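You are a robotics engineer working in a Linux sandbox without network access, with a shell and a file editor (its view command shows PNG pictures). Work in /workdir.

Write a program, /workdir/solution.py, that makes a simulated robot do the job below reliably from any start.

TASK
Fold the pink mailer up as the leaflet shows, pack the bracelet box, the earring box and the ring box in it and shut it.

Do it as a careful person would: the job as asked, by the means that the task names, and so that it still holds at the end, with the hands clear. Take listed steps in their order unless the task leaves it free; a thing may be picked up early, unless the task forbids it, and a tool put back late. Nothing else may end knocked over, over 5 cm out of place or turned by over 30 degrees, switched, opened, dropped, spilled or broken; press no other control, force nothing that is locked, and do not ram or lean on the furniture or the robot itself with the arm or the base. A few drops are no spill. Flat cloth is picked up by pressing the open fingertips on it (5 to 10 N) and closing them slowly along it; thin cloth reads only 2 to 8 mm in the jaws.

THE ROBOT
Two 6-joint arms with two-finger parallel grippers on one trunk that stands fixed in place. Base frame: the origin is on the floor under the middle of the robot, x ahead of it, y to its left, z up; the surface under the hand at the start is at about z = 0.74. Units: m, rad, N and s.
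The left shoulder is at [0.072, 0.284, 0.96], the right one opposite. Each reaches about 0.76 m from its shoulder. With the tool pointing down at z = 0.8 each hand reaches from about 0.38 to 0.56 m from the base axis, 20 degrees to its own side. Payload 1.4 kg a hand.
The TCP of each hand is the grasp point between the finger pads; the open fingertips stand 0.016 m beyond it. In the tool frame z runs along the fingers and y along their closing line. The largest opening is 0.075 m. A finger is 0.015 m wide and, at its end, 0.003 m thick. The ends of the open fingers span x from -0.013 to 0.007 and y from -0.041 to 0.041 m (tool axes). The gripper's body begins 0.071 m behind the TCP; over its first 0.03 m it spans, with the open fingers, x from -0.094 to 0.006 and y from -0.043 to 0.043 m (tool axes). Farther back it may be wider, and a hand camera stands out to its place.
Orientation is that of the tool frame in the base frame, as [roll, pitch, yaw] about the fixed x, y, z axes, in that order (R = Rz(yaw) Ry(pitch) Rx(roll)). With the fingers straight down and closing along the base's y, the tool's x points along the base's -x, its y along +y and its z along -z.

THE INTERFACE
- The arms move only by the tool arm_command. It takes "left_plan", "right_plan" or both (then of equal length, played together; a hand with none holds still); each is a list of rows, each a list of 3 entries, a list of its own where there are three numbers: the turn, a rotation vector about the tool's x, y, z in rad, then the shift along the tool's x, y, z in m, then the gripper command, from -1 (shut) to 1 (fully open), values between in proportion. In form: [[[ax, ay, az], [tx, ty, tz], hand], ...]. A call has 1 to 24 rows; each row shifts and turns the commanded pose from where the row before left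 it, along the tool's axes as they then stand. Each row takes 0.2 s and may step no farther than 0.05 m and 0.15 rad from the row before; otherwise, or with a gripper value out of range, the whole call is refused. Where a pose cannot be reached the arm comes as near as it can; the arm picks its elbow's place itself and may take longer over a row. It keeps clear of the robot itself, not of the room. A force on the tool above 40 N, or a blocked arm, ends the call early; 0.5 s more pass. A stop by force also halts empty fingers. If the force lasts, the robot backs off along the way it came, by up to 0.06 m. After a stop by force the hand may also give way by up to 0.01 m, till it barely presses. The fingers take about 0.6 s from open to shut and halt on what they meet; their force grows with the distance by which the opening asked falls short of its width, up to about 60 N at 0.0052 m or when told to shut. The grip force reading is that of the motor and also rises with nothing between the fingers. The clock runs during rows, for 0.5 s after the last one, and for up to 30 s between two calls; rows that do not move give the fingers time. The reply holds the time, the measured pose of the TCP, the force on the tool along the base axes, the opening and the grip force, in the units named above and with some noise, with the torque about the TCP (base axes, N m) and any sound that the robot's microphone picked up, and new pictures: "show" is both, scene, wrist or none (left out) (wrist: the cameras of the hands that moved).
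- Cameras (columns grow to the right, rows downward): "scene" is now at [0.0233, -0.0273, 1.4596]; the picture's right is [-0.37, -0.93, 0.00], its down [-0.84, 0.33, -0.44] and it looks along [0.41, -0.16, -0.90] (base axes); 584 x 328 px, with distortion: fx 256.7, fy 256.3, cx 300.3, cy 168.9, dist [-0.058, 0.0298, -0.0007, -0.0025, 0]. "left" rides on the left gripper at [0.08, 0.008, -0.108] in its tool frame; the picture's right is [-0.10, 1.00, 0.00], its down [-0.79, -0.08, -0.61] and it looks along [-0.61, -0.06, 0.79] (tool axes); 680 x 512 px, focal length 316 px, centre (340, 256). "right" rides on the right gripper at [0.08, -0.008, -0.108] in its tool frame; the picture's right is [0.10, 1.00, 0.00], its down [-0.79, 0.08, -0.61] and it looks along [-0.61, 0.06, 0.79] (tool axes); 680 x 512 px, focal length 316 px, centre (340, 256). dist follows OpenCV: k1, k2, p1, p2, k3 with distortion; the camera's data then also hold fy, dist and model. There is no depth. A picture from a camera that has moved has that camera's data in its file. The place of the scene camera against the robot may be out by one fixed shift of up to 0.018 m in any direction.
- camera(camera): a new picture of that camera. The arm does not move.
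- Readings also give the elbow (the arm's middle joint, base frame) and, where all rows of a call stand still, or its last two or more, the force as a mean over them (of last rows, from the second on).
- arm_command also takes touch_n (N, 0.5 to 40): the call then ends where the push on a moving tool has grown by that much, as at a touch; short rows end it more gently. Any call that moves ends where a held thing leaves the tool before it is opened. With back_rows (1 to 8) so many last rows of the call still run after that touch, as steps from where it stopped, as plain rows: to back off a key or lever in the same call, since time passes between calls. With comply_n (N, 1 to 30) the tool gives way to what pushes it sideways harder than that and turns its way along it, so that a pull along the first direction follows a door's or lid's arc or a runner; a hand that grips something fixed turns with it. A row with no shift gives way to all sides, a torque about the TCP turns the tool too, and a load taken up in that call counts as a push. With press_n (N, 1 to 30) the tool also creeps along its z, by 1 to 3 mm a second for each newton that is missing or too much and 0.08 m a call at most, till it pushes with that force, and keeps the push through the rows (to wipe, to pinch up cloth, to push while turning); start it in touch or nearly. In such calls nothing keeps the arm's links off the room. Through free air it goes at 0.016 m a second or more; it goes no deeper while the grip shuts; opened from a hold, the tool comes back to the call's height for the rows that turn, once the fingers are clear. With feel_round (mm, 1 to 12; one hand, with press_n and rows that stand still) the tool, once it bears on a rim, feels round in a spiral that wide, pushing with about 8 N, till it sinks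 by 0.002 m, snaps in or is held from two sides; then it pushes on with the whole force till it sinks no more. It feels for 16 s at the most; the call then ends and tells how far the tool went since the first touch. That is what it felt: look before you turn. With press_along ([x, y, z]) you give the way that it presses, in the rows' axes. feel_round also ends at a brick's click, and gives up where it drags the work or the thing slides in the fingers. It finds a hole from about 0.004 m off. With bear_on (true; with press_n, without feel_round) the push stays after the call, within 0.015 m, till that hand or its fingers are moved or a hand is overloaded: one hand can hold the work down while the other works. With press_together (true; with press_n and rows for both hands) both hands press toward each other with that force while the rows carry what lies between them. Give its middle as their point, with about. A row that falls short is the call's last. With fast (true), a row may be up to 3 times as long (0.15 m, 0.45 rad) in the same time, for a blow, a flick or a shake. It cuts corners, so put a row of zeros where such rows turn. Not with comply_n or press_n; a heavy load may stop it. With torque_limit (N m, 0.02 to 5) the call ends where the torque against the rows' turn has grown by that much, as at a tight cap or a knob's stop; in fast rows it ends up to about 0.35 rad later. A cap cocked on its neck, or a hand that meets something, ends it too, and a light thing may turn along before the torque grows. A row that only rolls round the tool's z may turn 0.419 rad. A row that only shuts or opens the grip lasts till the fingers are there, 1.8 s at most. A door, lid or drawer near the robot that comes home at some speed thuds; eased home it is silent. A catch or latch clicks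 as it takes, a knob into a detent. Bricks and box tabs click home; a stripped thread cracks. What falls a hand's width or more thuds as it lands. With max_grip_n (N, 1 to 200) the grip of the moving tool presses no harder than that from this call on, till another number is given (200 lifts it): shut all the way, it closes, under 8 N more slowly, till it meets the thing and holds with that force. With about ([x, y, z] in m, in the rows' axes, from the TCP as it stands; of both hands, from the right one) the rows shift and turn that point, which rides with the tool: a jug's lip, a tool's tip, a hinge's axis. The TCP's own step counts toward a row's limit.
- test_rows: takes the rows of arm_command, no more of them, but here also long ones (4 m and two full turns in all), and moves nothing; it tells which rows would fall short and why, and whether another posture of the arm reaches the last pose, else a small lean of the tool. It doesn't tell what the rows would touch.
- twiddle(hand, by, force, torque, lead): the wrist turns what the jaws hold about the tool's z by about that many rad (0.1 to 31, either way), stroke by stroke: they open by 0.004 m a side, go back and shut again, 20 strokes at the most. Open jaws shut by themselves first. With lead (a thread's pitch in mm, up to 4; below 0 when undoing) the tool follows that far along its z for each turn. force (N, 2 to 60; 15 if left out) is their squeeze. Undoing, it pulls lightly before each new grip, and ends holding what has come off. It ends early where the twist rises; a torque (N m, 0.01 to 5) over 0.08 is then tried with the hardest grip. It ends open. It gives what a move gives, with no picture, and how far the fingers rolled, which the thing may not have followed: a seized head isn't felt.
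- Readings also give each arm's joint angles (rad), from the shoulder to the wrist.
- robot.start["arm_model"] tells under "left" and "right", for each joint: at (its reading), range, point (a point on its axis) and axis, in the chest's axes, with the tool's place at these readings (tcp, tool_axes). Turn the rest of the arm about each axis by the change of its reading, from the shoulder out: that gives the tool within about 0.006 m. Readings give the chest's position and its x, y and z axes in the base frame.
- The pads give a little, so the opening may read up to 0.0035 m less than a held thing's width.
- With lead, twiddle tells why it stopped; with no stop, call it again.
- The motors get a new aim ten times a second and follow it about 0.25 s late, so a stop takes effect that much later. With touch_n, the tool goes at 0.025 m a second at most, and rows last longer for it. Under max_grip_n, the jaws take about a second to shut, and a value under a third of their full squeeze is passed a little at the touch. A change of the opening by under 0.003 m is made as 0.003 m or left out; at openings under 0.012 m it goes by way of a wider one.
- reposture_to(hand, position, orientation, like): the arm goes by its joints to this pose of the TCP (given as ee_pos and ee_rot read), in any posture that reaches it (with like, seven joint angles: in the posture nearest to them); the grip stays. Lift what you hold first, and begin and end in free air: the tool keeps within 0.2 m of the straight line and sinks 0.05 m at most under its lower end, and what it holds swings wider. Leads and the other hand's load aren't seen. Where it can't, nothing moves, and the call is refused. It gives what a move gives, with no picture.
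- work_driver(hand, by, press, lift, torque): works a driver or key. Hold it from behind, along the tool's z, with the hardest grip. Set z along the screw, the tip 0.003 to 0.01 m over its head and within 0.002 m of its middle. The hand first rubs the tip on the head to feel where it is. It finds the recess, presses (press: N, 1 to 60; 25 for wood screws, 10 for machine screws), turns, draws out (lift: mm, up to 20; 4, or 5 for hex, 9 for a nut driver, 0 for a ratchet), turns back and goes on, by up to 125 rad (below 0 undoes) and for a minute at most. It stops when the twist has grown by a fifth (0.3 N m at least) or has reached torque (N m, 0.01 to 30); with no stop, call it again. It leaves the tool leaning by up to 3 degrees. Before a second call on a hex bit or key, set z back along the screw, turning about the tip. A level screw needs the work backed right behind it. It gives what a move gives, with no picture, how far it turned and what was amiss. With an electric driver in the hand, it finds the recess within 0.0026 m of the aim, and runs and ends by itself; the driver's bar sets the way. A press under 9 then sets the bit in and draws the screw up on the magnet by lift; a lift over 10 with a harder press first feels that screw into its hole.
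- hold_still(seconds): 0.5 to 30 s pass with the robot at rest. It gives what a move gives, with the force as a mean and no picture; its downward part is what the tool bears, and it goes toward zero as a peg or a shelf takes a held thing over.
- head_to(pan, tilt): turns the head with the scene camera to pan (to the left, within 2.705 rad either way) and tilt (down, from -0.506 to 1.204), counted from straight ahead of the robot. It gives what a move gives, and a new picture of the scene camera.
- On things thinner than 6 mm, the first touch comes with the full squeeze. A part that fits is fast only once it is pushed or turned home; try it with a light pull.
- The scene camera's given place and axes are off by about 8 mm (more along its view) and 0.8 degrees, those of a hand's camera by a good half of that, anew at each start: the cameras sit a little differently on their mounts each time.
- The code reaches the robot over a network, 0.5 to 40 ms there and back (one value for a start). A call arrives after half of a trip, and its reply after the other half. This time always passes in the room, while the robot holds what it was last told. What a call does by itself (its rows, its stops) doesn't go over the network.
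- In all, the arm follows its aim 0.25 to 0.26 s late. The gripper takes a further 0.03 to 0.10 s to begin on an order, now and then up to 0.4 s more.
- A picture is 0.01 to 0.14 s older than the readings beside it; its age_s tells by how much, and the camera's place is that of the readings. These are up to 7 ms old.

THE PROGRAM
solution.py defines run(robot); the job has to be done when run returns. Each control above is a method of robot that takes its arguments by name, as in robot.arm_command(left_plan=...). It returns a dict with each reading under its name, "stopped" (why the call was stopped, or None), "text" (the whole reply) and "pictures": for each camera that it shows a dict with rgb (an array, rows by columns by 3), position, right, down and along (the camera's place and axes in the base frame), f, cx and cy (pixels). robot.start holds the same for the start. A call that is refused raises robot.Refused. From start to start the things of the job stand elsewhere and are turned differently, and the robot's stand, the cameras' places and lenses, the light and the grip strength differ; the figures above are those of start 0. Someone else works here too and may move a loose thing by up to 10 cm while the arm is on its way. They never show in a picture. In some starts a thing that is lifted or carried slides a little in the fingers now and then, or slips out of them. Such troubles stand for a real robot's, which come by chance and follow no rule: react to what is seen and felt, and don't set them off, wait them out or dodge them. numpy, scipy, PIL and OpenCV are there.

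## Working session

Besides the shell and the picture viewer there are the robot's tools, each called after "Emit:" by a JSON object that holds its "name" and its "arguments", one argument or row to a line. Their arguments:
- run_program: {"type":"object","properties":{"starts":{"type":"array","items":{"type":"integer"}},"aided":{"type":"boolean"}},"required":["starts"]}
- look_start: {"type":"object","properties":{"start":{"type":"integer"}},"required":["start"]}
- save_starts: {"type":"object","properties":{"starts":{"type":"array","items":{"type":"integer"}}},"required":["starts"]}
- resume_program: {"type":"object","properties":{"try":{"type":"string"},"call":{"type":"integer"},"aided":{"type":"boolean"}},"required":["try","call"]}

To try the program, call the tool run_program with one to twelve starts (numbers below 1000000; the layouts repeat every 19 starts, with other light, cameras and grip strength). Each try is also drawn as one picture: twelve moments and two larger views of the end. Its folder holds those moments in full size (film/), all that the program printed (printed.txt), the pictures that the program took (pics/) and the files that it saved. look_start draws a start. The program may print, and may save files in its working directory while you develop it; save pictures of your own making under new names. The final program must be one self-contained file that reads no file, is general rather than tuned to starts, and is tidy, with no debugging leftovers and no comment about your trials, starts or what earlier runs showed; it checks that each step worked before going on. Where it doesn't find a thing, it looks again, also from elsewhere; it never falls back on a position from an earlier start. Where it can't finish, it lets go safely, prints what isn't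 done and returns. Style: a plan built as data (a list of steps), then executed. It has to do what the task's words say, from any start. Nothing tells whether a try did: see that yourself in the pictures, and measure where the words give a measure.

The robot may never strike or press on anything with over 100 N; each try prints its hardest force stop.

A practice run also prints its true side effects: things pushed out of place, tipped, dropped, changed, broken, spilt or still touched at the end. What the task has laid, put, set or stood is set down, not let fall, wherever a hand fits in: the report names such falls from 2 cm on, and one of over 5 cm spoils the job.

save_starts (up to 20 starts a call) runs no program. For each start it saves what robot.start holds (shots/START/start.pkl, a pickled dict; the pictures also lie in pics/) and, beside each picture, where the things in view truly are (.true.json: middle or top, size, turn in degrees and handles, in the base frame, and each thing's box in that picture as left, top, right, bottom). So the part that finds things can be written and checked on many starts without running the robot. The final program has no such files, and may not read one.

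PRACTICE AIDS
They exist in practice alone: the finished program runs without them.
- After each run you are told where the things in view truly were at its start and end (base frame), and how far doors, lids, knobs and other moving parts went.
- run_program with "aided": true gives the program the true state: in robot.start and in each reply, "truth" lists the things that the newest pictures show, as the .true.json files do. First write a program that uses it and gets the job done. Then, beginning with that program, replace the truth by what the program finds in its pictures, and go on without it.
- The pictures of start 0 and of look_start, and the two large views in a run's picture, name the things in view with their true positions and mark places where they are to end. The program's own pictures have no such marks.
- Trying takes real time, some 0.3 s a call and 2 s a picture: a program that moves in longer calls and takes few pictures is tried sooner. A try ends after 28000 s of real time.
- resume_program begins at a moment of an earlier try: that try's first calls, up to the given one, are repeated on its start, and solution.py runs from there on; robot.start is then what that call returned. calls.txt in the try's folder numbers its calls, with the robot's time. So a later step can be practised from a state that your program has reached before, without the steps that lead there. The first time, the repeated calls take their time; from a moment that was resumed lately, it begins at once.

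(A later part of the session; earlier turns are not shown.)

```bash
cd /workdir; cat src/a_geometry.py src/b_vision.py
```

```text
"""Fold the pink mailer, pack the three jewellery boxes in it and shut it.

Lengths are in mm, angles in degrees and forces in N. In the mailer's frame x points
from the front wall to the lid, y to the left and z up from the table.
"""
import re
from collections import namedtuple
from contextlib import contextmanager
from functools import partial
from itertools import product, zip_longest

import cv2
import numpy as np
from scipy.optimize import least_squares
from scipy.spatial.transform import Rotation

TABLE = 740.0
CARD = 3.0
UP = np.array([0.0, 0.0, 1.0])
DOWN = np.diag([-1.0, 1.0, -1.0])
SIDES = {'left': 1, 'right': -1}


class Trouble(Exception):
    """A step could not be finished."""


# ---------------------------------------------------------------- geometry

def vec(*values):
    return np.array(values, float)


def unit(v):
    return v / (np.linalg.norm(v, axis=-1, keepdims=True) + 1e-12)


def sin(degrees):
    return np.sin(np.radians(degrees))


def cos(degrees):
    return np.cos(np.radians(degrees))


def tan(degrees):
    return np.tan(np.radians(degrees))


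def ramp(x, table):
    """The value at x of the broken line through a table {x: value}."""
    return float(np.interp(x, list(table), list(table.values())))


def series(first, last, step):
    """Evenly spaced values after first, up to last."""
    return np.linspace(first, last, max(1, round(abs(last - first) / step)) + 1)[1:]


def turn(axis, degrees):
    """Rotation matrix about a unit axis."""
    x, y, z = axis
    k = np.array([[0, -z, y], [z, 0, -x], [-y, x, 0]], float)
    return np.eye(3) + sin(degrees) * k + (1 - cos(degrees)) * k @ k


rx, ry, rz = (partial(turn, axis) for axis in np.eye(3))


def exp_rot(v):
    """Rotation matrix of a rotation vector."""
    return turn(unit(v), np.linalg.norm(v))


def log_rot(rot):
    """Rotation vector of a rotation matrix."""
    return np.degrees(Rotation.from_matrix(rot).as_rotvec())


class Pose:
    """A rigid frame: its origin and its axes."""

    def __init__(self, at=(0, 0, 0), rot=np.eye(3)):
        self.at, self.rot = np.array(at, float), rot

    def __matmul__(self, other):
        if isinstance(other, Pose):
            return Pose(self.at + self.rot @ other.at, self.rot @ other.rot)
        return np.asarray(other, float) @ self.rot.T + self.at

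    @property
    def yaw(self):
        return np.degrees(np.arctan2(self.rot[1, 0], self.rot[0, 0]))

    def inverse(self):
        return Pose(-self.rot.T @ self.at, self.rot.T)

    def nudged(self, change):
        return Pose(self.at + change[:3], exp_rot(change[3:]) @ self.rot)

    def change_to(self, other):
        return np.r_[other.at - self.at, log_rot(other.rot @ self.rot.T)]

    def near(self, other, distance, angle):
        change = self.change_to(other)
        return np.linalg.norm(change[:3]) <= distance and np.linalg.norm(change[3:]) <= angle


def on_table(x, y, yaw):
    return Pose((x, y, TABLE), rz(yaw))


# ---------------------------------------------------------------- pictures

ANY = (-9, -8, 8, 9)
COLOURS = {  # soft ranges of lightness, warmth and pinkness, counted from the table's
    'table': ((-1.0, -0.7, 8, 9), (-0.22, -0.12, 0.35, 0.5), (-0.25, -0.15, 0.12, 0.22)),
    'mailer': (ANY, (-0.38, -0.22, 8, 9), (0.1, 0.36, 8, 9)),
    'bracelet box': ((-0.9, -0.6, 8, 9), (-0.42, -0.3, -0.14, -0.05), (-0.2, -0.1, 0.2, 0.3)),
    'earring box': (ANY, (-9, -8, -0.65, -0.3), (-9, -8, -0.4, -0.15)),
    'ring box': (ANY, (-9, -8, -0.3, -0.15), (0.2, 0.5, 8, 9))}
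CELL = 2.5
MAP = np.moveaxis(np.mgrid[100:800:CELL, -640:640:CELL, TABLE:TABLE + 1], 0, -1)[:, :, 0]


def given_pose(picture):
    axes = np.c_[picture['right'], picture['down'], picture['along']]
    return Pose(1000 * np.array(picture['position']), Rotation.from_matrix(axes).as_matrix())


def sample(image, pixels):
    """An image's values at a two-dimensional array of pixels; NaN outside it."""
    pixels = np.clip(pixels, -9, 9999).astype(np.float32)
    return cv2.remap(image, pixels[..., 0], pixels[..., 1], cv2.INTER_LINEAR, borderValue=np.nan)


class View:
    """A picture, the pose of its camera and how far that pose may be off (mm, degrees)."""

    def __init__(self, picture, pose, doubt):
        self.pose, self.doubt = pose, np.repeat(doubt, 3)
        self.focal = vec(picture['f'], picture.get('fy', picture['f']))
        self.centre = vec(picture['cx'], picture['cy']) - 0.5
        self.dist = np.array(picture.get('dist', np.zeros(5)), float)
        blurred = cv2.GaussianBlur(np.asarray(picture['rgb'], np.float32), (0, 0), 0.6)
        red, green, blue = cv2.split(np.log(blurred + 6))
        tones = (red + green + blue) / 3, red - blue, red + blue - 2 * green
        spots = self.project(MAP[64:200:3, 76:436:3])
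        light, warm, pink = samples = np.array([sample(tone, spots) for tone in tones])
        wood = (light > 4.2) & (warm > 0.1) & (pink < 0.1)
        table = np.median(samples[:, wood], 1) if wood.sum() > 30 else (5.0, 0.35, -0.09)
        self.tones = [tone - np.float32(level) for tone, level in zip(tones, table)]
        self.likeness = {}

    def like(self, name):
        """How much each pixel has the colour of a thing, from 0 to 1."""
        if name not in self.likeness:
            parts = [np.interp(tone, span, (0, 1, 1, 0)) for tone, span in zip(self.tones, COLOURS[name])]
            self.likeness[name] = np.prod(parts, 0).astype(np.float32)
        return self.likeness[name]

    def project(self, points, pose=None):
        pose = pose or self.pose
        seen = (points - pose.at) @ pose.rot
        x, y = np.moveaxis(seen[..., :2] / np.maximum(seen[..., 2:], 1.0), -1, 0)
        k1, k2, p1, p2, k3 = self.dist
        r = np.minimum(x * x + y * y, 3.0)
        s = 1 + k1 * r + k2 * r ** 2 + k3 * r ** 3
        return self.centre + self.focal * np.stack([x * s + 2 * p1 * x * y + p2 * (r + 2 * x * x),
                                                    y * s + 2 * p2 * x * y + p1 * (r + 2 * y * y)], -1)

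    def from_above(self, image, height=0.0):
        """An image of this view laid out on the map, at a height above the table."""
        return np.nan_to_num(sample(image, self.project(MAP + height * UP)))

    def table_front(self):
        """The x of the table's front edge: the last place near the robot where the tone changes all across."""
        tones = np.median([self.from_above(tone)[:90, 136:376] for tone in self.tones[:2]], 2)
        changes = np.linalg.norm(tones[:, 4:] - tones[:, :-4], axis=0) > 0.17
        return MAP[np.flatnonzero(changes).max(initial=0), 0, 0]

    def pixels(self, length, at):
        """How many pixels a length at some place spans."""
        return max(2, round(length * self.focal[0] / np.linalg.norm(at - self.pose.at)))

    def fingertips(self, expected):
        """The pixels of the two fingertips, which are dark and point up the picture."""
        tips = []
        for u, v in expected.astype(int) - 30:
            patch = cv2.resize(np.exp(self.tones[0][v:v + 60, u:u + 60]), None, fx=4, fy=4,
                               interpolation=cv2.INTER_CUBIC)
            dark = patch < np.percentile(patch, (3, 65)).mean()
            _, labels, stats, _ = cv2.connectedComponentsWithStats(dark.astype(np.uint8))
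            rows, columns = np.nonzero(labels == 1 + stats[1:, cv2.CC_STAT_AREA].argmax())
            tips.append((u + (columns[rows < rows.min() + 10].mean() + 0.5) / 4 - 0.5, v + rows.min() / 4 - 0.5))
        return np.array(tips)


# ---------------------------------------------------------------- things made of panels

Panel = namedtuple('Panel', 'parent crease way outline')
Edges = namedtuple('Edges', 'points pixels normals owners open spans')


def sheet(x0, x1, y0, y1):
    return [(x0, y0), (x1, y0), (x1, y1), (x0, y1)]


def mirrored(half):
    return half + [(x, -y) for x, y in half[::-1]]


def mailer_panels():
    """Each panel's parent, a point of its crease, the way it points and its outline, all when flat."""
    ear = [(59.3, 89.8), (114.7, 89.8), (112.7, 117), (99, 141.5), (62, 141.5), (59.3, 138.5)]
    wing = [(120, 81.7), (219.7, 81.7), (201.6, 133.3), (165.8, 133.2), (153.6, 126.1), (140.4, 116.5),
            (129.3, 105.7), (122.2, 94.4)]
    tuck = [(227.4, 77), (261.3, 77), (270.6, 73.6), (277.1, 67.7), (281.1, 58.6)]
    inner = [(53.7, 161), (50.7, 218.8), (40, 218.8), (39, 221.5), (19, 221.5), (18, 218.8)]
    panels = {'base': Panel(None, (0, 0), (1, 0), sheet(-56.6, 56.6, -93.3, 93.3)),
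              'front wall': Panel('base', (-56.6, 0), (-1, 0), sheet(-116.8, -56.6, -89.8, 89.8)),
              'back wall': Panel('base', (56.6, 0), (1, 0), sheet(56.6, 117.5, -89.8, 89.8)),
              'lid': Panel('back wall', (117.5, 0), (1, 0), sheet(117.5, 227.4, -81.7, 81.7)),
              'tuck flap': Panel('lid', (227.4, 0), (1, 0), mirrored(tuck))}
    for side, s in SIDES.items():
        for name, parent, (x0, y0), outline in (
                ('front ear', 'front wall', (-87, 89.8), [(-x, y) for x, y in ear]),
                ('back ear', 'back wall', (87, 89.8), ear),
                ('lid wing', 'lid', (170, 81.7), wing),
                ('outer wall', 'base', (0, 93.3), sheet(-57.4, 57.4, 93.3, 154.3)),
                ('wall top', f'{side} outer wall', (0, 154.3), sheet(-53.7, 53.7, 154.3, 161)),
                ('inner wall', f'{side} wall top', (0, 161), inner + [(-x, y) for x, y in inner[::-1]])):
            panels[f'{side} {name}'] = Panel(parent, (x0, s * y0), (0, s), [(x, s * y) for x, y in outline])
    return panels


def box_panels(length, width, height):
    x, y = length / 2, width / 2
    return {'top': Panel(None, (0, 0), (1, 0), sheet(-x, x, -y, y)),
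            'far': Panel('top', (x, 0), (1, 0), sheet(x, x + height, -y, y)),
            'near': Panel('top', (-x, 0), (-1, 0), sheet(-x - height, -x, -y, y)),
            'left': Panel('top', (0, y), (0, 1), sheet(-x, x, y, y + height)),
            'right': Panel('top', (0, -y), (0, -1), sheet(-x, x, -y - height, -y))}


class Thing:
    """Flat panels joined by creases: where they lie, how they are folded, and how to see both."""

    RASTER = 320

    def __init__(self, name, panels, level, thickness, angle=0.0):
        self.name, self.panels, self.level, self.thickness = name, panels, level, thickness
        self.names = list(panels)
        self.pose, self.angles = None, dict.fromkeys(self.names[1:], angle)
        self.labels = np.full((2 * self.RASTER, 2 * self.RASTER), -1, np.int16)
        self.carries = np.eye(len(panels), dtype=bool)
        rim = []
        for index, panel in enumerate(panels.values()):
            outline = np.array(panel.outline, float)
            cv2.fillPoly(self.labels, [np.rint(outline + self.RASTER).astype(np.int32)], index)
            if panel.parent:
                self.carries[:, index] |= self.carries[:, self.names.index(panel.parent)]
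            for a, b in zip(outline, np.roll(outline, -1, 0)):
                normal = unit(b - a)[::-1] * (1, -1)
                normal *= np.sign(normal @ (a - outline.mean(0)))
                count = round(np.linalg.norm(b - a) / 5)
                rim += [(*(a + (b - a) * (i + 0.5) / count), level, *normal, 0, index) for i in range(count)]
        rim = np.array(rim)
        self.rim, self.outward, self.owners = rim[:, :3], rim[:, 3:6], rim[:, 6].astype(int)

    def hinge(self, name):
        """A point of a panel's crease and the crease's axis, when flat."""
        (x, y), (dx, dy) = self.panels[name].crease, self.panels[name].way
        return vec(x, y, self.level), vec(dy, -dx, 0)

    def unfold(self, angles, pose=Pose()):
        """Each panel's pose for these crease angles."""
        poses = {}
        for name, panel in self.panels.items():
            point, axis = self.hinge(name)
            rot = turn(axis, angles.get(name, 0.0))
            poses[name] = poses.get(panel.parent, pose) @ Pose(point - rot @ point, rot)
        return poses

    def outlines(self, pose):
        return [frame @ [(x, y, self.level) for x, y in self.panels[name].outline]
                for name, frame in self.unfold(self.angles, pose).items()]

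    def search(self, view, least, radius=900, yaws=None):
        """Put the thing where its silhouette best covers its colour, if it fits better than least there."""
        own, small = view.like(self.name), self.name != 'mailer'
        ground = np.maximum(view.like('table'), small * view.like('mailer'))
        centre, eye, fits = self.pose.at if self.pose else vec(380, 0, TABLE), view.pose.at, []
        half = 36 if small else 150
        window = tuple(slice(max(0, int(middle - radius / CELL) - half), int(middle + radius / CELL) + half)
                       for middle in (centre - MAP[0, 0])[:2] / CELL)
        image, places = view.from_above(own - ground * (1 - own), self.level)[window], MAP[window]
        allowed = (np.linalg.norm(places - centre, axis=2) <= radius) & (places[..., 0] < 640)
        for yaw in np.arange(-90, 90, 6) if yaws is None else self.pose.yaw + yaws:
            inside = np.zeros((2 * half + 1, 2 * half + 1), np.uint8)
            for corners in self.outlines(Pose(centre, rz(yaw))):
                shadow = eye + (corners - eye) * (eye[2] - TABLE - self.level) / (eye[2] - corners[:, 2:])
                cv2.fillPoly(inside, [np.rint((shadow - centre)[:, 1::-1] / CELL + half).astype(np.int32)], 1)
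            ring = cv2.dilate(inside, np.ones((11, 11))) - inside
            within, around = (cv2.filter2D(image, -1, np.float32(mask / (mask.sum() + 1)),
                                           borderType=cv2.BORDER_CONSTANT) for mask in (inside, ring))
            fit = np.maximum(within, 0) * np.maximum(-around if small else 1 - around / 4, 0) * allowed
            fits.append((fit.max(), *places.reshape(-1, 3)[fit.argmax()][:2], yaw))
        fit, *place = max(fits)
        if fit > least:
            self.pose = on_table(*place)
        return fit > least

    def edges(self, view, frames):
        """The points of the panels' rims that should show as edges in a view."""
        rots, origins = np.array([f.rot for f in frames]), np.array([f.at for f in frames])
        eyes = ((view.pose.at - origins)[:, None] @ rots)[:, 0]
        faces = self.level + np.sign(eyes[:, 2] - self.level) * self.thickness / 2

        def placed(points):
            return (rots[self.owners] @ points[..., None])[..., 0] + origins[self.owners]

        def first_hit(points):
            rays = (points - view.pose.at) @ rots
            depths = (faces - eyes[:, 2])[:, None] / (rays[..., 2] + 1e-9)
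            hits = eyes[:, None, :2] + depths[..., None] * rays[..., :2]
            cells = np.clip(np.rint(hits) + self.RASTER, 0, 2 * self.RASTER - 1).astype(int)
            met = (self.labels[cells[..., 1], cells[..., 0]] == np.arange(len(frames))[:, None]) & (depths > 0)
            return np.where(met.any(0), np.where(met, depths, np.inf).argmin(0), -1)

        rim = np.c_[self.rim[:, :2], faces[self.owners]]
        points, inner = placed(rim), placed(rim - 2 * self.outward)
        behind, axes = first_hit(placed(rim + 6 * self.outward)), rots[:, :, 2]
        shown = ((first_hit(inner) == self.owners)
                 & (np.abs((unit(points - view.pose.at) * axes[self.owners]).sum(1)) > 0.15)
                 & ((behind < 0) | (np.abs((axes[behind] * axes[self.owners]).sum(1)) < 0.8)))
        pixels = view.project(points)
        along = view.project(placed(rim + np.cross(self.outward, UP))) - pixels
        normals = unit(along[:, ::-1] * (1, -1))
        normals *= np.sign(((pixels - view.project(inner)) * normals).sum(1))[:, None]
        spans = np.minimum(1, np.linalg.norm(along, axis=1))
        return Edges(*(values[shown] for values in (points, pixels, normals, self.owners, behind < 0, spans)))

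    def contrast(self, view, edges, reach, wary=False):
        """How strong an edge shows at each offset within reach, and whether the place is in sight.

        When wary, edges against something dark are passed over: they may be the rim of a hand.
        """
        spots = edges.pixels[:, None] + np.arange(-reach - 6, reach + 7)[:, None] * edges.normals[:, None]
        own, table, light = (sample(image, spots) for image in (view.like(self.name), view.like('table'), view.tones[0]))

        def mean(values, first, last):
            return np.mean([values[:, 6 + j:7 + j + 2 * reach] for j in range(first, last + 1)], 0)

        inside = mean(own, -4, -2)
        fall = (mean(own, -2, -1) - mean(own, 1, 2)) * np.clip(2 * (inside - mean(own, 4, 6)), 0, 1) / 0.6
        shade = np.abs(mean(light, -2, -1) - mean(light, 1, 2)) * inside / 0.2
        covered = wary & (mean(light, 4, 6) < -0.9) & (mean(own, 4, 6) < 0.5)
        strength = np.where(edges.open[:, None], fall, shade) * ~covered
        return np.nan_to_num(strength), np.maximum(inside, mean(table, -4, -2))[:, reach] > 0.5

    def agreement(self, views, below=None, slack=2.5):
        """How many edge points, of all panels or of those that a crease carries, show and how many don't."""
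        frames, shown, missing = list(self.unfold(self.angles, self.pose).values()), 0.0, 0.0
        for view in views:
            edges = self.edges(view, frames)
            if len(edges.points):
                strength, in_sight = self.contrast(view, edges, view.pixels(slack, self.pose.at))
                weights = edges.spans * in_sight * self.carries[self.names.index(below) if below else 0][edges.owners]
                match = np.clip(strength.max(1), 0, 1)
                shown, missing = shown + weights @ match, missing + weights @ (1 - match)
        return shown, missing

    def scan(self, views, name):
        """Set one crease to the angle at which the edges of the panels that it carries show best."""
        guess, scores = self.angles[name], []
        angles = [guess, *range(-24, 125, 4)]
        for self.angles[name] in angles:
            scores.append(np.subtract(*self.agreement(views, name, slack=4)) - 0.03 * abs(self.angles[name] - guess))
        self.angles[name] = angles[np.argmax(scores)]

    def settle(self, views):
        """Shift and turn the thing a little to where its edges show best."""
        start, scores = self.pose, []
        shifts = list(product(range(-12, 13, 3), range(-12, 13, 3), [0], [0], [0], (-8, 0, 8)))
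        for shift in shifts:
            self.pose = start.nudged(vec(*shift))
            scores.append(np.subtract(*self.agreement(views, slack=1.5)))
        self.pose = start.nudged(vec(*shifts[np.argmax(scores)]))

    def refine(self, views, reaches, doubts=None, place_doubt=(20, 20, 8)):
        """Fit the place, the creases in doubt and the views' poses to the edges; gives the covariance."""
        doubts = doubts or {}
        spreads = np.r_[place_doubt, list(doubts.values()), np.ravel([view.doubt for view in views])]
        first_view, total = 3 + len(doubts), np.zeros(len(spreads))
        for reach in reaches:
            frames = self.unfold(self.angles, self.pose)
            rows = [np.zeros((0, len(spreads) + 3))]
            for number, view in enumerate(views):
                edges, span = self.edges(view, list(frames.values())), view.pixels(reach, self.pose.at) + 1
                points = edges.points
                if not len(points):
                    continue
                found, offsets = strongest(self.contrast(view, edges, span, wary=reach > 3)[0])
                pull = np.stack([((view.project(points + step) - edges.pixels) * edges.normals).sum(1)
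                                 for step in np.eye(3)], 1)
                slope = np.zeros((len(points), len(spreads)))
                slope[:, :3] = np.c_[pull[:, :2], np.radians(np.cross(points - self.pose.at, pull)[:, 2])]
                for column, name in enumerate(doubts, 3):
                    point, axis = self.hinge(name)
                    swing = np.cross(points - frames[name] @ point, pull) @ frames[name].rot @ axis
                    slope[:, column] = np.radians(swing) * self.carries[self.names.index(name)][edges.owners]
                column = first_view + 6 * number
                slope[:, column:column + 6] = -np.c_[pull, np.radians(np.cross(points - view.pose.at, pull))]
                trust = np.where(edges.open, 1.0, 0.3) * edges.spans
                rows.append(np.c_[offsets, trust, np.full(len(points), max(0.7, span / 4)), slope][found])
            rows = np.concatenate(rows)
            (gaps, trust, noise), slope, step = rows[:, :3].T, rows[:, 3:], np.zeros(len(spreads))
            for loose in (4, 2, 1, 1, 1):
                weights = trust / ((loose * noise) ** 2 + (gaps - slope @ step) ** 2)
                covariance = np.linalg.inv(slope.T * weights @ slope + np.diag(spreads ** -2.0))
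                step = covariance @ (slope.T @ (weights * gaps) - total / spreads ** 2)
            total += step
            self.pose = self.pose.nudged(vec(*step[:2], 0, 0, 0, step[2]))
            for name, change in zip(doubts, step[3:]):
                self.angles[name] += change
            for view, change in zip(views, step[first_view:].reshape(-1, 6)):
                view.pose = view.pose.nudged(change)
        return covariance


def strongest(strength):
    """For each row of edge strengths: whether it has a peak, and the peak's offset from the middle."""
    reach, rows = strength.shape[1] // 2, np.arange(len(strength))
    offsets = np.arange(-reach, reach + 1)
    best = (strength / (1 + (offsets / reach) ** 2 / 2)).argmax(1)
    a, b, c = (strength[rows, np.clip(best, 1, 2 * reach - 1) + j] for j in (-1, 0, 1))
    fraction = np.clip(0.5 * (a - c) / np.minimum(a - 2 * b + c, -1e-6), -0.7, 0.7)
    return (b > 0.4) & (np.abs(offsets[best]) < reach), offsets[best] + fraction
```

```bash
cd /workdir/dev; cat build.py; cat h_real.py; cat sv.sh; cat /tmp/w.py
```

```text
#!/usr/bin/env python3
# build.py final | aided [run=NNN call=N] [LAST=..] [RESCUE=..] : write solution.py
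import sys,glob,pickle,base64,py_compile,re,zlib
def source(): return ''.join(open(f).read() for f in sorted(glob.glob('/workdir/src/?_*.py')))
if __name__=='__main__':
    s=source();kw=dict(a.split('=',1) for a in sys.argv[2:])
    if sys.argv[1]!='final':
        state=None
        if 'run' in kw:
            d=sorted(glob.glob('/workdir/runs/'+kw.pop('run')+'*'))[0];S=pickle.load(open(d+'/states.pkl','rb'));c=int(kw.pop('call'));state=next(x for x in S if x['call']==c)
            if 'index' in kw: state['index']=int(kw.pop('index'))
            print(d.split('/')[-1],state['call'],state['index'])
        s+='\nSTATE=%r\n'%(state and base64.b64encode(zlib.compress(pickle.dumps(state))))+open('/workdir/dev/truth.py').read()+open('/workdir/dev/h_real.py').read().replace('base64.b64decode(STATE)','__import__("zlib").decompress(base64.b64decode(STATE))')
        s+=''.join('%s=%s\n'%x for x in kw.items())
    open('/workdir/solution.py','w').write(s);py_compile.compile('/workdir/solution.py',doraise=True)
# ---- aided harness
LAST=99;RESCUE=True
OUT=open('dev.txt','w');LOG=[];STATES=[]
def say(*a): print(*a,file=OUT,flush=True)
STD=('time_s','_ee_','_wrist_force','_torque','_width','_grip_force','_joint angles','_elbow','chest','head pan','joints allow','still pressing','stops so far','mean force')
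def extra(o): return ' | '.join(l[:110] for l in o['text'].split('\n') if not any(s in l.split(':')[0] for s in STD))
def plain(v):
    if isinstance(v,Pose): return ('Pose',v.at,v.rot)
    if type(v) is tuple: return ('tuple',*map(plain,v))
    return v
def alive(v):
    if type(v) is tuple: return Pose(v[1],v[2]) if v[0]=='Pose' else tuple(map(alive,v[1:]))
    return v
def caller():
    f=sys._getframe(2)
    while f.f_code.co_name in('go','move','call','dwell','resync','bear','overbend','<listcomp>','load','stand_by','look_from'): f=f.f_back
    return f.f_code.co_name
def safe(f):
    def g(*a,**k):
        try: return f(*a,**k)
        except Exception: say(traceback.format_exc())
    return g
class Dev(Rig):
    n=0;frame=Pose();truth={};o={};index=0;time=0;A={}
    def state(s,full=True):
        return dict(call=s.n,index=s.index,arms=[{k:plain(v) for k,v in a.__dict__.items()} for a in s.arms],things={t.name:(plain(t.pose),dict(t.angles)) for t in(s.mailer,*s.boxes.values())},
            rig={k:plain(set(v) if isinstance(v,set) else v) for k,v in ((k,getattr(s,k)) for k in('scene_mount','table_front','loose','packed','clicked','latched','frame')+('bare_table',)*full)})
    def restore(s,d):
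        s.n=d['call'];s.index=d['index']
        for a,x in zip(s.arms,d['arms']): a.__dict__.update({k:alive(v) for k,v in x.items()})
        for t in(s.mailer,*s.boxes.values()): t.pose,t.angles=alive(d['things'][t.name][0]),d['things'][t.name][1]
        s.__dict__.update({k:alive(v) for k,v in d['rig'].items()})
    def call(s,name,**k):
        o=super().call(name,**k);s.n+=1;s.time=o.get('time_s',s.time)
        if o.get('pictures') and o.get('truth'): s.o=o;s.A={**s.A,**true_angles(o)}
        d={a:b for a,b in o.items() if a not in('pictures','arm_model')};d.update(n=s.n,name=name,by=caller(),cams=list(o.get('pictures') or()))
        if d['cams']: d['state']=s.state(False)
        LOG.append(d);M=s.mailer.pose or BASE;arms=[a for a in s.arms if a.side+'_plan' in k or k.get('hand')==a.side]
        say('    %d %.0fs %s %s'%(s.n,s.time,d['by'],name[:4] if name!='arm_command' else ''),*['%s(%s) F(%s) w%.1f g%.0f'%(a.side[0],I(M.inverse()@(a.pose@TIP)),I(a.force),a.width,o[a.side+'_grip_force']) for a in arms],'+'.join(c[0] for c in d['cams']),extra(o),'::',(lambda T:xyy(T) if T else '')(true_mailer(o)),fmt({n:a for n,a in true_angles(o).items() if abs(a-s.mailer.angles[n])>4}))
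        return o
    @safe
    def compare(s,tag,rescue=True):
        T=true_mailer(s.o);now=true_angles(s.o)
        if T is None: return say('  ',tag,'M',xyy(s.mailer.pose),fmt(s.mailer.angles))
        e=(s.frame@T).change_to(s.mailer.pose)[[0,1,5]];bad={n:a for n,a in now.items() if abs(a-s.mailer.angles[n])>10}
        say('  ',tag,'#%d'%s.n,'M',xyy(T),'err',e,' '.join('%s=%.0f%s'%(short(n),a,'%+.0f'%(s.mailer.angles[n]-a) if abs(s.mailer.angles[n]-a)>2.5 else '') for n,a in sorted(now.items()) if max(abs(a),abs(s.mailer.angles[n]))>2.5),'| '+fmt({n:a for n,a in s.mailer.angles.items() if n not in now and n in s.loose}),'OFF'*bool(bad or np.abs(e).max()>6))
        if rescue and RESCUE:
            if np.abs(e).max()>6: s.mailer.pose=s.frame@T
            s.mailer.angles.update(bad)
    @safe
    def boxes_off(s,boxes):
        for b in boxes:
            T=true_box(s.o,b.name)
            if T is None or b.pose is None: say('     ',b.name,b.pose and xyy(b.pose),T and xyy(T));continue
            e=(s.frame@T).change_to(b.pose)[[0,1,5]];e[2]=(e[2]+45)%90-45
            if len(boxes)==1 or np.abs(e[:2]).max()>14: say('     ',b.name,xyy(T),'in mailer',xyy((true_mailer(s.o) or BASE).inverse()@T),'err',e)
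    def survey(s,expected=()):
        t=time.process_time()
        try: views=super().survey(expected)
        except Trouble as x:
            say('   SURVEY FAILED',x)
            if not(RESCUE and true_mailer(s.o)): raise
            views=None
        s.compare('survey %.0fs'%(time.process_time()-t));s.boxes_off(s.loose_boxes());s.save();return views
    def approach(s,arm,spot): super().approach(arm,spot);s.compare('approach')
    @safe
    def save(s):
        STATES.append(s.state());pickle.dump(STATES,open('states.pkl','wb'));pickle.dump(LOG,open('log.pkl','wb'))
_look_at=look_at
def look_at(rig,arm,box,spot,frame):
    try: _look_at(rig,arm,box,spot,frame)
    finally: rig.boxes_off([box])
_slippage=slippage
def slippage(box,views,grasp,held):
    r=_slippage(box,views,grasp,held)
    try:
        t=next(t for t in RIG.o['truth'] if t['name']==box.name);say('     slippage',r,'true',I(grasp.inverse()@(RIG.frame@(1e3*np.array(t['centre'])))),t.get('tilt',''))
    except Exception: say('     slippage',r)
    return r
def logged(step):
    def action(rig):
        say('%4.0fs #%d [%d] %s (try %d)'%(rig.time,rig.n,rig.index,step.name,rig.attempt))
        try: step.action(rig)
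        except Trouble as t: say('   TROUBLE',t);raise
        if step.action is get_bearings:
            T=true_mailer(rig.o)
            if T: rig.frame=rig.mailer.pose@T.inverse();say('   frame',T.change_to(rig.mailer.pose)[[0,1,5]])
            say('   front',rig.table_front,'L',rig.left.errors,'R',rig.right.errors)
    return step._replace(action=action,needs=[logged(x) for x in step.needs])
def run(robot):
    global RIG
    RIG=rig=Dev(robot)
    if STATE: rig.restore(pickle.loads(base64.b64decode(STATE)))
    first=rig.index
    try:
        for rig.index,step in enumerate(make_plan()):
            if first<=rig.index<=LAST: carry_out(rig,logged(step))
        print('done')
    except Trouble as t: say('STOPPED',t);print('STOPPED',t);rig.let_go()
    except Exception: say(traceback.format_exc());print('CRASH',traceback.format_exc()[-300:])
    rig.save();say('end %.0fs'%rig.time)
#!/bin/bash
# sv.sh run : steps of a run, one line each
for f in /workdir/runs/$1*/dev.txt; do echo "== $f"; python3 - $f "${2:-0}" "${3:-9999}" <<'PY'
import sys,re
out=[];prev=set()
for l in open(sys.argv[1]):
    l=l.rstrip()
    if re.match(r' *\d+s #',l): out.append(re.sub(r'the |edge of |into place|\(try 0\)|out of |wall|mailer ','',l.strip()))
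    elif l.startswith('   survey'):
        m=re.search(r'M (\S+) err \[(.*?)\](.*)',l)
        if not m: out[-1]+=l;continue
        t=set(m[3].split())-{'|'};k=lambda s:re.match(r'(\w+=)?(-?\d+)?',s)
        new=[x for x in sorted(t) if not any(k(x)[1] and k(x)[1]==k(y)[1] and abs(int(k(x)[2])-int(k(y)[2]))<4 for y in prev)];prev=t
        out[-1]+=' > %s %s%s'%(m[1],' '.join(new),' err '+m[2] if max(abs(float(x)) for x in m[2].split())>2.5 else '')
    elif re.search('TROUBLE|STOPPED|FAILED|^end|Error|OFF',l): out[-1]+=' !'+l.strip()[:70]
print('\n'.join(o for o in out if int(sys.argv[2])<=int(re.search(r'#(\d+)',o)[1])<=int(sys.argv[3])))
PY
done
import sys;sys.path.insert(0,'/workdir/dev')
from h_dry import *
for k in range(19):
    m,b=lay2.layout(k);r=rig_at(on_table(m[0]+8,m[1],m[2]),{});r.table_front=250 if k in(2,3,4,6,11,12,13,18) else 185
    out=[]
    for a in r.arms:
        sp=pinch_spot(a.sign,*INNER_WALL);here=r.mailer.pose
        c=[a.comfort(sp._replace(rot=rx(a.sign*t)@sp.rot),here) for t in(0,24,44)]
        q=a.solve(Pose(here@sp.at-here.rot@sp.rot@sp.tip,here.rot@sp.rot),a.joints)[0]
        h=r.other(a);pin=h.comfort(Spot((0,-a.sign*45,5),h.hand(90,95,27)),here)
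        out.append('%s pinch %s elbow %3.0f grip %4.0f pin %3.0f'%(a.side[0],'%4.0f%4.0f%4.0f'%tuple(c),q[2],flap_grip(r,a,place_of(r,FLAT))[0],pin))
    print('%2d %14s'%(k,I(m)),' | '.join(out),towing_arm(r,FLAT).side)
```

```bash
cd /workdir/dev; python3 /tmp/w.py; ./build.py aided RESCUE=False
```

```text
 0   290,-159,-19 l pinch   42  18 -17 elbow  83 grip   12 pin  18 | r pinch    0   3  -8 elbow 148 grip  -19 pin  56 left
 1    341,-65,-21 l pinch   43  31  12 elbow  84 grip   12 pin  37 | r pinch    6  26  21 elbow 138 grip    9 pin  52 left
 2      464,28,27 l pinch   55  25 -10 elbow 109 grip   12 pin  31 | r pinch  -11   4  -1 elbow   6 grip   -3 pin  69 left
 3     363,-55,23 l pinch   23  28  -2 elbow 124 grip    6 pin  32 | r pinch   45  47  42 elbow  89 grip    8 pin  61 right
 4    443,-67,-15 l pinch   25   1 -20 elbow  48 grip   11 pin  64 | r pinch   53  33   8 elbow 106 grip   10 pin  49 right
 5    308,-196,16 l pinch    3   7 -46 elbow 104 grip    7 pin  15 | r pinch   57  51  44 elbow 114 grip    0 pin  52 left
 6      369,-6,17 l pinch   45  34   7 elbow 123 grip   10 pin  46 | r pinch   46  39  25 elbow  90 grip   10 pin  54 left
 7     356,71,-17 l pinch   50  49  41 elbow  99 grip   11 pin  64 | r pinch   31  27  -6 elbow 119 grip   10 pin  37 right
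 8    277,-49,-10 l pinch   39  28  16 elbow 117 grip   12 pin  29 | r pinch    0   3 -11 elbow 144 grip    9 pin  42 left
 9      367,22,31 l pinch    9  36  10 elbow 137 grip   -4 pin  33 | r pinch   35  36  29 elbow  68 grip  -14 pin  46 left
10    395,-130,22 l pinch   52  13 -37 elbow 103 grip   10 pin  19 | r pinch   42  52  44 elbow  82 grip  -14 pin  70 left
11     450,103,-3 l pinch   42  37  24 elbow  83 grip   11 pin  59 | r pinch   36  -1 -40 elbow  71 grip   10 pin  43 left
12     420,-23,15 l pinch   53  25  -7 elbow 106 grip   12 pin  42 | r pinch   38  33  20 elbow  75 grip    9 pin  70 left
13       421,5,-7 l pinch   43  30  10 elbow  84 grip   12 pin  69 | r pinch   50  28   1 elbow  99 grip   10 pin  54 left
14     262,-155,6 l pinch    2   6 -25 elbow 115 grip    7 pin  23 | r pinch   10   4  -2 elbow 136 grip   10 pin  19 left
15      319,62,16 l pinch    0  12  24 elbow 140 grip    7 pin  60 | r pinch   49  34  12 elbow  98 grip   10 pin  34 right
16    258,-134,14 l pinch    2   5 -16 elbow 125 grip  -21 pin  23 | r pinch   34  20   8 elbow 131 grip   10 pin   4 right
17     325,25,-35 l pinch   44  50  44 elbow  86 grip   10 pin  32 | r pinch   -1   5   9 elbow 143 grip  -23 pin  26 left
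18   380,-184,-33 l pinch  -24 -34 -34 elbow   5 grip   10 pin  33 | r pinch   18  49  28 elbow 137 grip   -1 pin  26 right
```

Emit:
{"name": "run_program", "arguments": {
  "starts": [19,21,22,24,26,27,29,30,31,33,36,37],
  "aided": true
}}

```text
start 19: the program ran to its end; ended at 1183 s after 426 calls; force stops 1, the hardest at 40 N; side effects: none; picture: runs/072_start19/film.png
truly, at the start (base frame, m): pink mailer middle [0.29, -0.159, 0.741], turned -109.0 degrees; bracelet box middle [0.378, -0.45, 0.749], turned 19.0 degrees; pink mailer inside top [0.294, -0.16, 0.743], turned -109.0 degrees; earring box middle [0.254, -0.432, 0.749], turned -87.0 degrees; ring box middle [0.336, 0.18, 0.75], turned -69.0 degrees; pink mailer left front ear middle [0.248, -0.022, 0.741], turned to -0.0 degrees (shut 90.0, open 0.0); pink mailer right inner wall middle [0.227, -0.34, 0.741], turned to 0.0 degrees (shut 90.0, open 0.0); pink mailer left outer wall middle [0.331, -0.042, 0.741], turned to -0.0 degrees (shut 90.0, open 0.0); pink mailer left wall top middle [0.343, -0.01, 0.741], turned to 0.0 degrees (shut 90.0, open 0.0); pink mailer right wall top middle [0.238, -0.308, 0.741], turned to 0.0 degrees (shut 90.0, open 0.0); pink mailer left inner wall middle [0.354, 0.021, 0.741], turned to 0.0 degrees (shut 90.0, open 0.0); pink mailer right outer wall middle [0.25, -0.276, 0.741], turned to -0.0 degrees (shut 90.0, open 0.0); pink mailer right back ear middle [0.333, -0.296, 0.741], turned to 0.0 degrees (shut 90.0, open 0.0); pink mailer front wall middle [0.209, -0.131, 0.741], turned to 0.0 degrees (shut 90.0, open 0.0); pink mailer left back ear middle [0.409, -0.079, 0.741], turned to 0.0 degrees (shut 90.0, open 0.0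); pink mailer right front ear middle [0.172, -0.239, 0.741], turned to -0.0 degrees (shut 90.0, open 0.0)
truly, at the end (base frame, m): pink mailer right wall top middle [0.368, -0.116, 0.803], turned to 79.4 degrees (shut 90.0, open 0.0); pink mailer left wall top middle [0.368, 0.065, 0.803], turned to 85.7 degrees (shut 90.0, open 0.0); pink mailer right outer wall middle [0.368, -0.119, 0.772], turned to 89.6 degrees (shut 90.0, open 0.0); pink mailer right inner wall middle [0.368, -0.112, 0.774], turned to 99.9 degrees (shut 90.0, open 0.0); pink mailer right lid wing middle [0.369, -0.107, 0.778], turned to 90.8 degrees (shut 90.0, open 0.0); pink mailer left outer wall middle [0.368, 0.068, 0.772], turned to 89.6 degrees (shut 90.0, open 0.0); pink mailer left lid wing middle [0.369, 0.057, 0.778], turned to 89.0 degrees (shut 90.0, open 0.0); pink mailer left inner wall middle [0.368, 0.061, 0.773], turned to 93.6 degrees (shut 90.0, open 0.0); pink mailer lid middle [0.369, -0.026, 0.8], turned to 91.5 degrees (shut 90.0, open 0.0); pink mailer front wall middle [0.311, -0.025, 0.772], turned to 89.3 degrees (shut 90.0, open 0.0); pink mailer tuck flap middle [0.314, -0.025, 0.771], turned to 88.1 degrees (shut 90.0, open 0.0); pink mailer back wall middle [0.424, -0.026, 0.772], turned to 90.9 degrees (shut 90.0, open 0.0); mailer leaflet middle [0.762, -0.191, 0.873], turned -73.0 degrees
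truly, parts that move: pink mailer left front ear turns from 90 (shut) to 0 (open) degrees: -0 at the start, -5.3 to 143.9 on the way, 89.5 at the end; pink mailer right inner wall turns from 90 (shut) to 0 (open) degrees: 0 at the start, 0 to 123.5 on the way, 99.9 at the end; pink mailer left outer wall turns from 90 (shut) to 0 (open) degrees: -0 at the start, -0.1 to 90.4 on the way, 89.6 at the end; pink mailer left wall top turns from 90 (shut) to 0 (open) degrees: 0 at the start, -1.1 to 98 on the way, 85.7 at the end; pink mailer right wall top turns from 90 (shut) to 0 (open) degrees: 0 at the start, -1 to 83.3 on the way, 79.4 at the end; pink mailer left inner wall turns from 90 (shut) to 0 (open) degrees: 0 at the start, 0 to 111.8 on the way, 93.6 at the end; pink mailer right outer wall turns from 90 (shut) to 0 (open) degrees: -0 at the start, -0.2 to 92.5 on the way, 89.6 at the end; pink mailer right back ear turns from 90 (shut) to 0 (open) degrees: 0 at the start, -2.6 to 143.1 on the way, 89.5 at the end
Trying to raise the back wall: stopped in row 11 (right hand): the arm was blocked; the commanded pose is now the measured one
Trying to raise the back wall: stopped in row 11 (right hand): the arm was blocked; the commanded pose is now the measured one
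While letting go: stopped in row 6 (right hand): the arm was blocked; the commanded pose is now the measured one
Trying to raise the back wall: stopped in row 11 (right hand): the arm was blocked; the commanded pose is now the measured one
Trying to raise the back wall: stopped in row 11 (right hand): the arm was blocked; the commanded pose is now the measured one
Trying to raise the back wall: stopped in row 11 (right hand): the arm was blocked; the commanded pose is now the measured one
Trying to raise the back wall: stopped in row 11 (right hand): the force on the tool passed its limit at 40 N (the readings are from after the stop); the commanded pose is now the measured one
done

start 21: the program ran to its end; ended at 1032 s after 368 calls; force stops 0; side effects: none; picture: runs/072_start21/film.png
truly, at the start (base frame, m): pink mailer middle [0.464, 0.028, 0.741], turned -63.0 degrees; bracelet box middle [0.521, -0.294, 0.749], turned 113.0 degrees; pink mailer inside top [0.467, 0.03, 0.743], turned -63.0 degrees; earring box middle [0.384, -0.232, 0.749], turned -103.0 degrees; ring box middle [0.468, 0.364, 0.75], turned -105.0 degrees; pink mailer right front ear middle [0.44, -0.113, 0.741], turned to -0.0 degrees (shut 90.0, open 0.0); pink mailer left front ear middle [0.335, 0.091, 0.741], turned to -0.0 degrees (shut 90.0, open 0.0); pink mailer left wall top middle [0.392, 0.169, 0.741], turned to 0.0 degrees (shut 90.0, open 0.0); pink mailer left inner wall middle [0.376, 0.198, 0.741], turned to 0.0 degrees (shut 90.0, open 0.0); pink mailer left outer wall middle [0.407, 0.139, 0.741], turned to -0.0 degrees (shut 90.0, open 0.0); pink mailer front wall middle [0.386, -0.011, 0.741], turned to 0.0 degrees (shut 90.0, open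 0.0); pink mailer right outer wall middle [0.52, -0.082, 0.741], turned to -0.0 degrees (shut 90.0, open 0.0); pink mailer right wall top middle [0.536, -0.112, 0.741], turned to 0.0 degrees (shut 90.0, open 0.0); pink mailer right inner wall middle [0.551, -0.142, 0.741], turned to 0.0 degrees (shut 90.0, open 0.0); pink mailer left back ear middle [0.487, 0.169, 0.741], turned to 0.0 degrees (shut 90.0, open 0.0); pink mailer back wall middle [0.541, 0.068, 0.741], turned to -0.0 degrees (shut 90.0, open 0.0)
truly, at the end (base frame, m): pink mailer right wall top middle [0.375, -0.108, 0.803], turned to 84.4 degrees (shut 90.0, open 0.0); pink mailer left wall top middle [0.362, 0.072, 0.803], turned to 88.0 degrees (shut 90.0, open 0.0); pink mailer right outer wall middle [0.376, -0.111, 0.772], turned to 89.6 degrees (shut 90.0, open 0.0); pink mailer left outer wall middle [0.361, 0.076, 0.772], turned to 89.5 degrees (shut 90.0, open 0.0); pink mailer right inner wall middle [0.375, -0.104, 0.773], turned to 94.9 degrees (shut 90.0, open 0.0); pink mailer right lid wing middle [0.376, -0.099, 0.778], turned to 91.8 degrees (shut 90.0, open 0.0); pink mailer left lid wing middle [0.363, 0.065, 0.778], turned to 89.0 degrees (shut 90.0, open 0.0); pink mailer left inner wall middle [0.362, 0.068, 0.773], turned to 91.3 degrees (shut 90.0, open 0.0); pink mailer lid middle [0.369, -0.018, 0.8], turned to 91.5 degrees (shut 90.0, open 0.0); pink mailer front wall middle [0.312, -0.022, 0.772], turned to 89.3 degrees (shut 90.0, open 0.0); pink mailer tuck flap middle [0.315, -0.022, 0.771], turned to 88.1 degrees (shut 90.0, open 0.0); pink mailer back wall middle [0.424, -0.013, 0.772], turned to 90.9 degrees (shut 90.0, open 0.0); polishing cloth middle [0.669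, -0.475, 0.757], its own corners [[0.58, -0.419, 0.744], [0.574, -0.488, 0.747], [0.745, -0.509, 0.741], [0.761, -0.409, 0.742]], 28% lying open
truly, parts that move: pink mailer right front ear turns from 90 (shut) to 0 (open) degrees: -0 at the start, -6.7 to 144.1 on the way, 89.5 at the end; pink mailer left front ear turns from 90 (shut) to 0 (open) degrees: -0 at the start, -6.7 to 144 on the way, 89.5 at the end; pink mailer left wall top turns from 90 (shut) to 0 (open) degrees: 0 at the start, -1 to 98.1 on the way, 88 at the end; pink mailer left inner wall turns from 90 (shut) to 0 (open) degrees: 0 at the start, 0 to 112.3 on the way, 91.3 at the end; pink mailer left outer wall turns from 90 (shut) to 0 (open) degrees: -0 at the start, -0.2 to 90.4 on the way, 89.5 at the end; pink mailer front wall turns from 90 (shut) to 0 (open) degrees: 0 at the start, 0 to 138.1 on the way, 89.3 at the end; pink mailer right outer wall turns from 90 (shut) to 0 (open) degrees: -0 at the start, -0.2 to 92.3 on the way, 89.6 at the end; pink mailer right wall top turns from 90 (shut) to 0 (open) degrees: 0 at the start, -1 to 86.7 on the way, 84.4 at the end
done

start 22: the program ran to its end; ended at 1149 s after 420 calls; force stops 0; side effects: none; picture: runs/072_start22/film.png
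truly, at the start (base frame, m): pink mailer middle [0.363, -0.055, 0.741], turned -67.0 degrees; bracelet box middle [0.516, -0.304, 0.749], turned 65.0 degrees; pink mailer inside top [0.366, -0.053, 0.743], turned -67.0 degrees; earring box middle [0.393, -0.338, 0.749], turned -114.0 degrees; ring box middle [0.468, 0.261, 0.75], turned -91.0 degrees; pink mailer left front ear middle [0.239, 0.017, 0.741], turned to -0.0 degrees (shut 90.0, open 0.0); pink mailer left outer wall middle [0.314, 0.059, 0.741], turned to -0.0 degrees (shut 90.0, open 0.0); pink mailer right front ear middle [0.329, -0.194, 0.741], turned to -0.0 degrees (shut 90.0, open 0.0); pink mailer left wall top middle [0.301, 0.09, 0.741], turned to 0.0 degrees (shut 90.0, open 0.0); pink mailer left inner wall middle [0.287, 0.121, 0.741], turned to 0.0 degrees (shut 90.0, open 0.0); pink mailer right outer wall middle [0.412, -0.169, 0.741], turned to -0.0 degrees (shut 90.0, open 0.0); pink mailer right wall top middle [0.425, -0.2, 0.741], turned to 0.0 degrees (shut 90.0, open 0.0); pink mailer front wall middle [0.283, -0.089, 0.741], turned to 0.0 degrees (shut 90.0, open 0.0); pink mailer right inner wall middle [0.438, -0.231, 0.741], turned to 0.0 degrees (shut 90.0, open 0.0); pink mailer left back ear middle [0.396, 0.084, 0.741], turned to 0.0 degrees (shut 90.0, open 0.0); pink mailer right back ear middle [0.487, -0.127, 0.741], turned to 0.0 degrees (shut 90.0, open 0.0)
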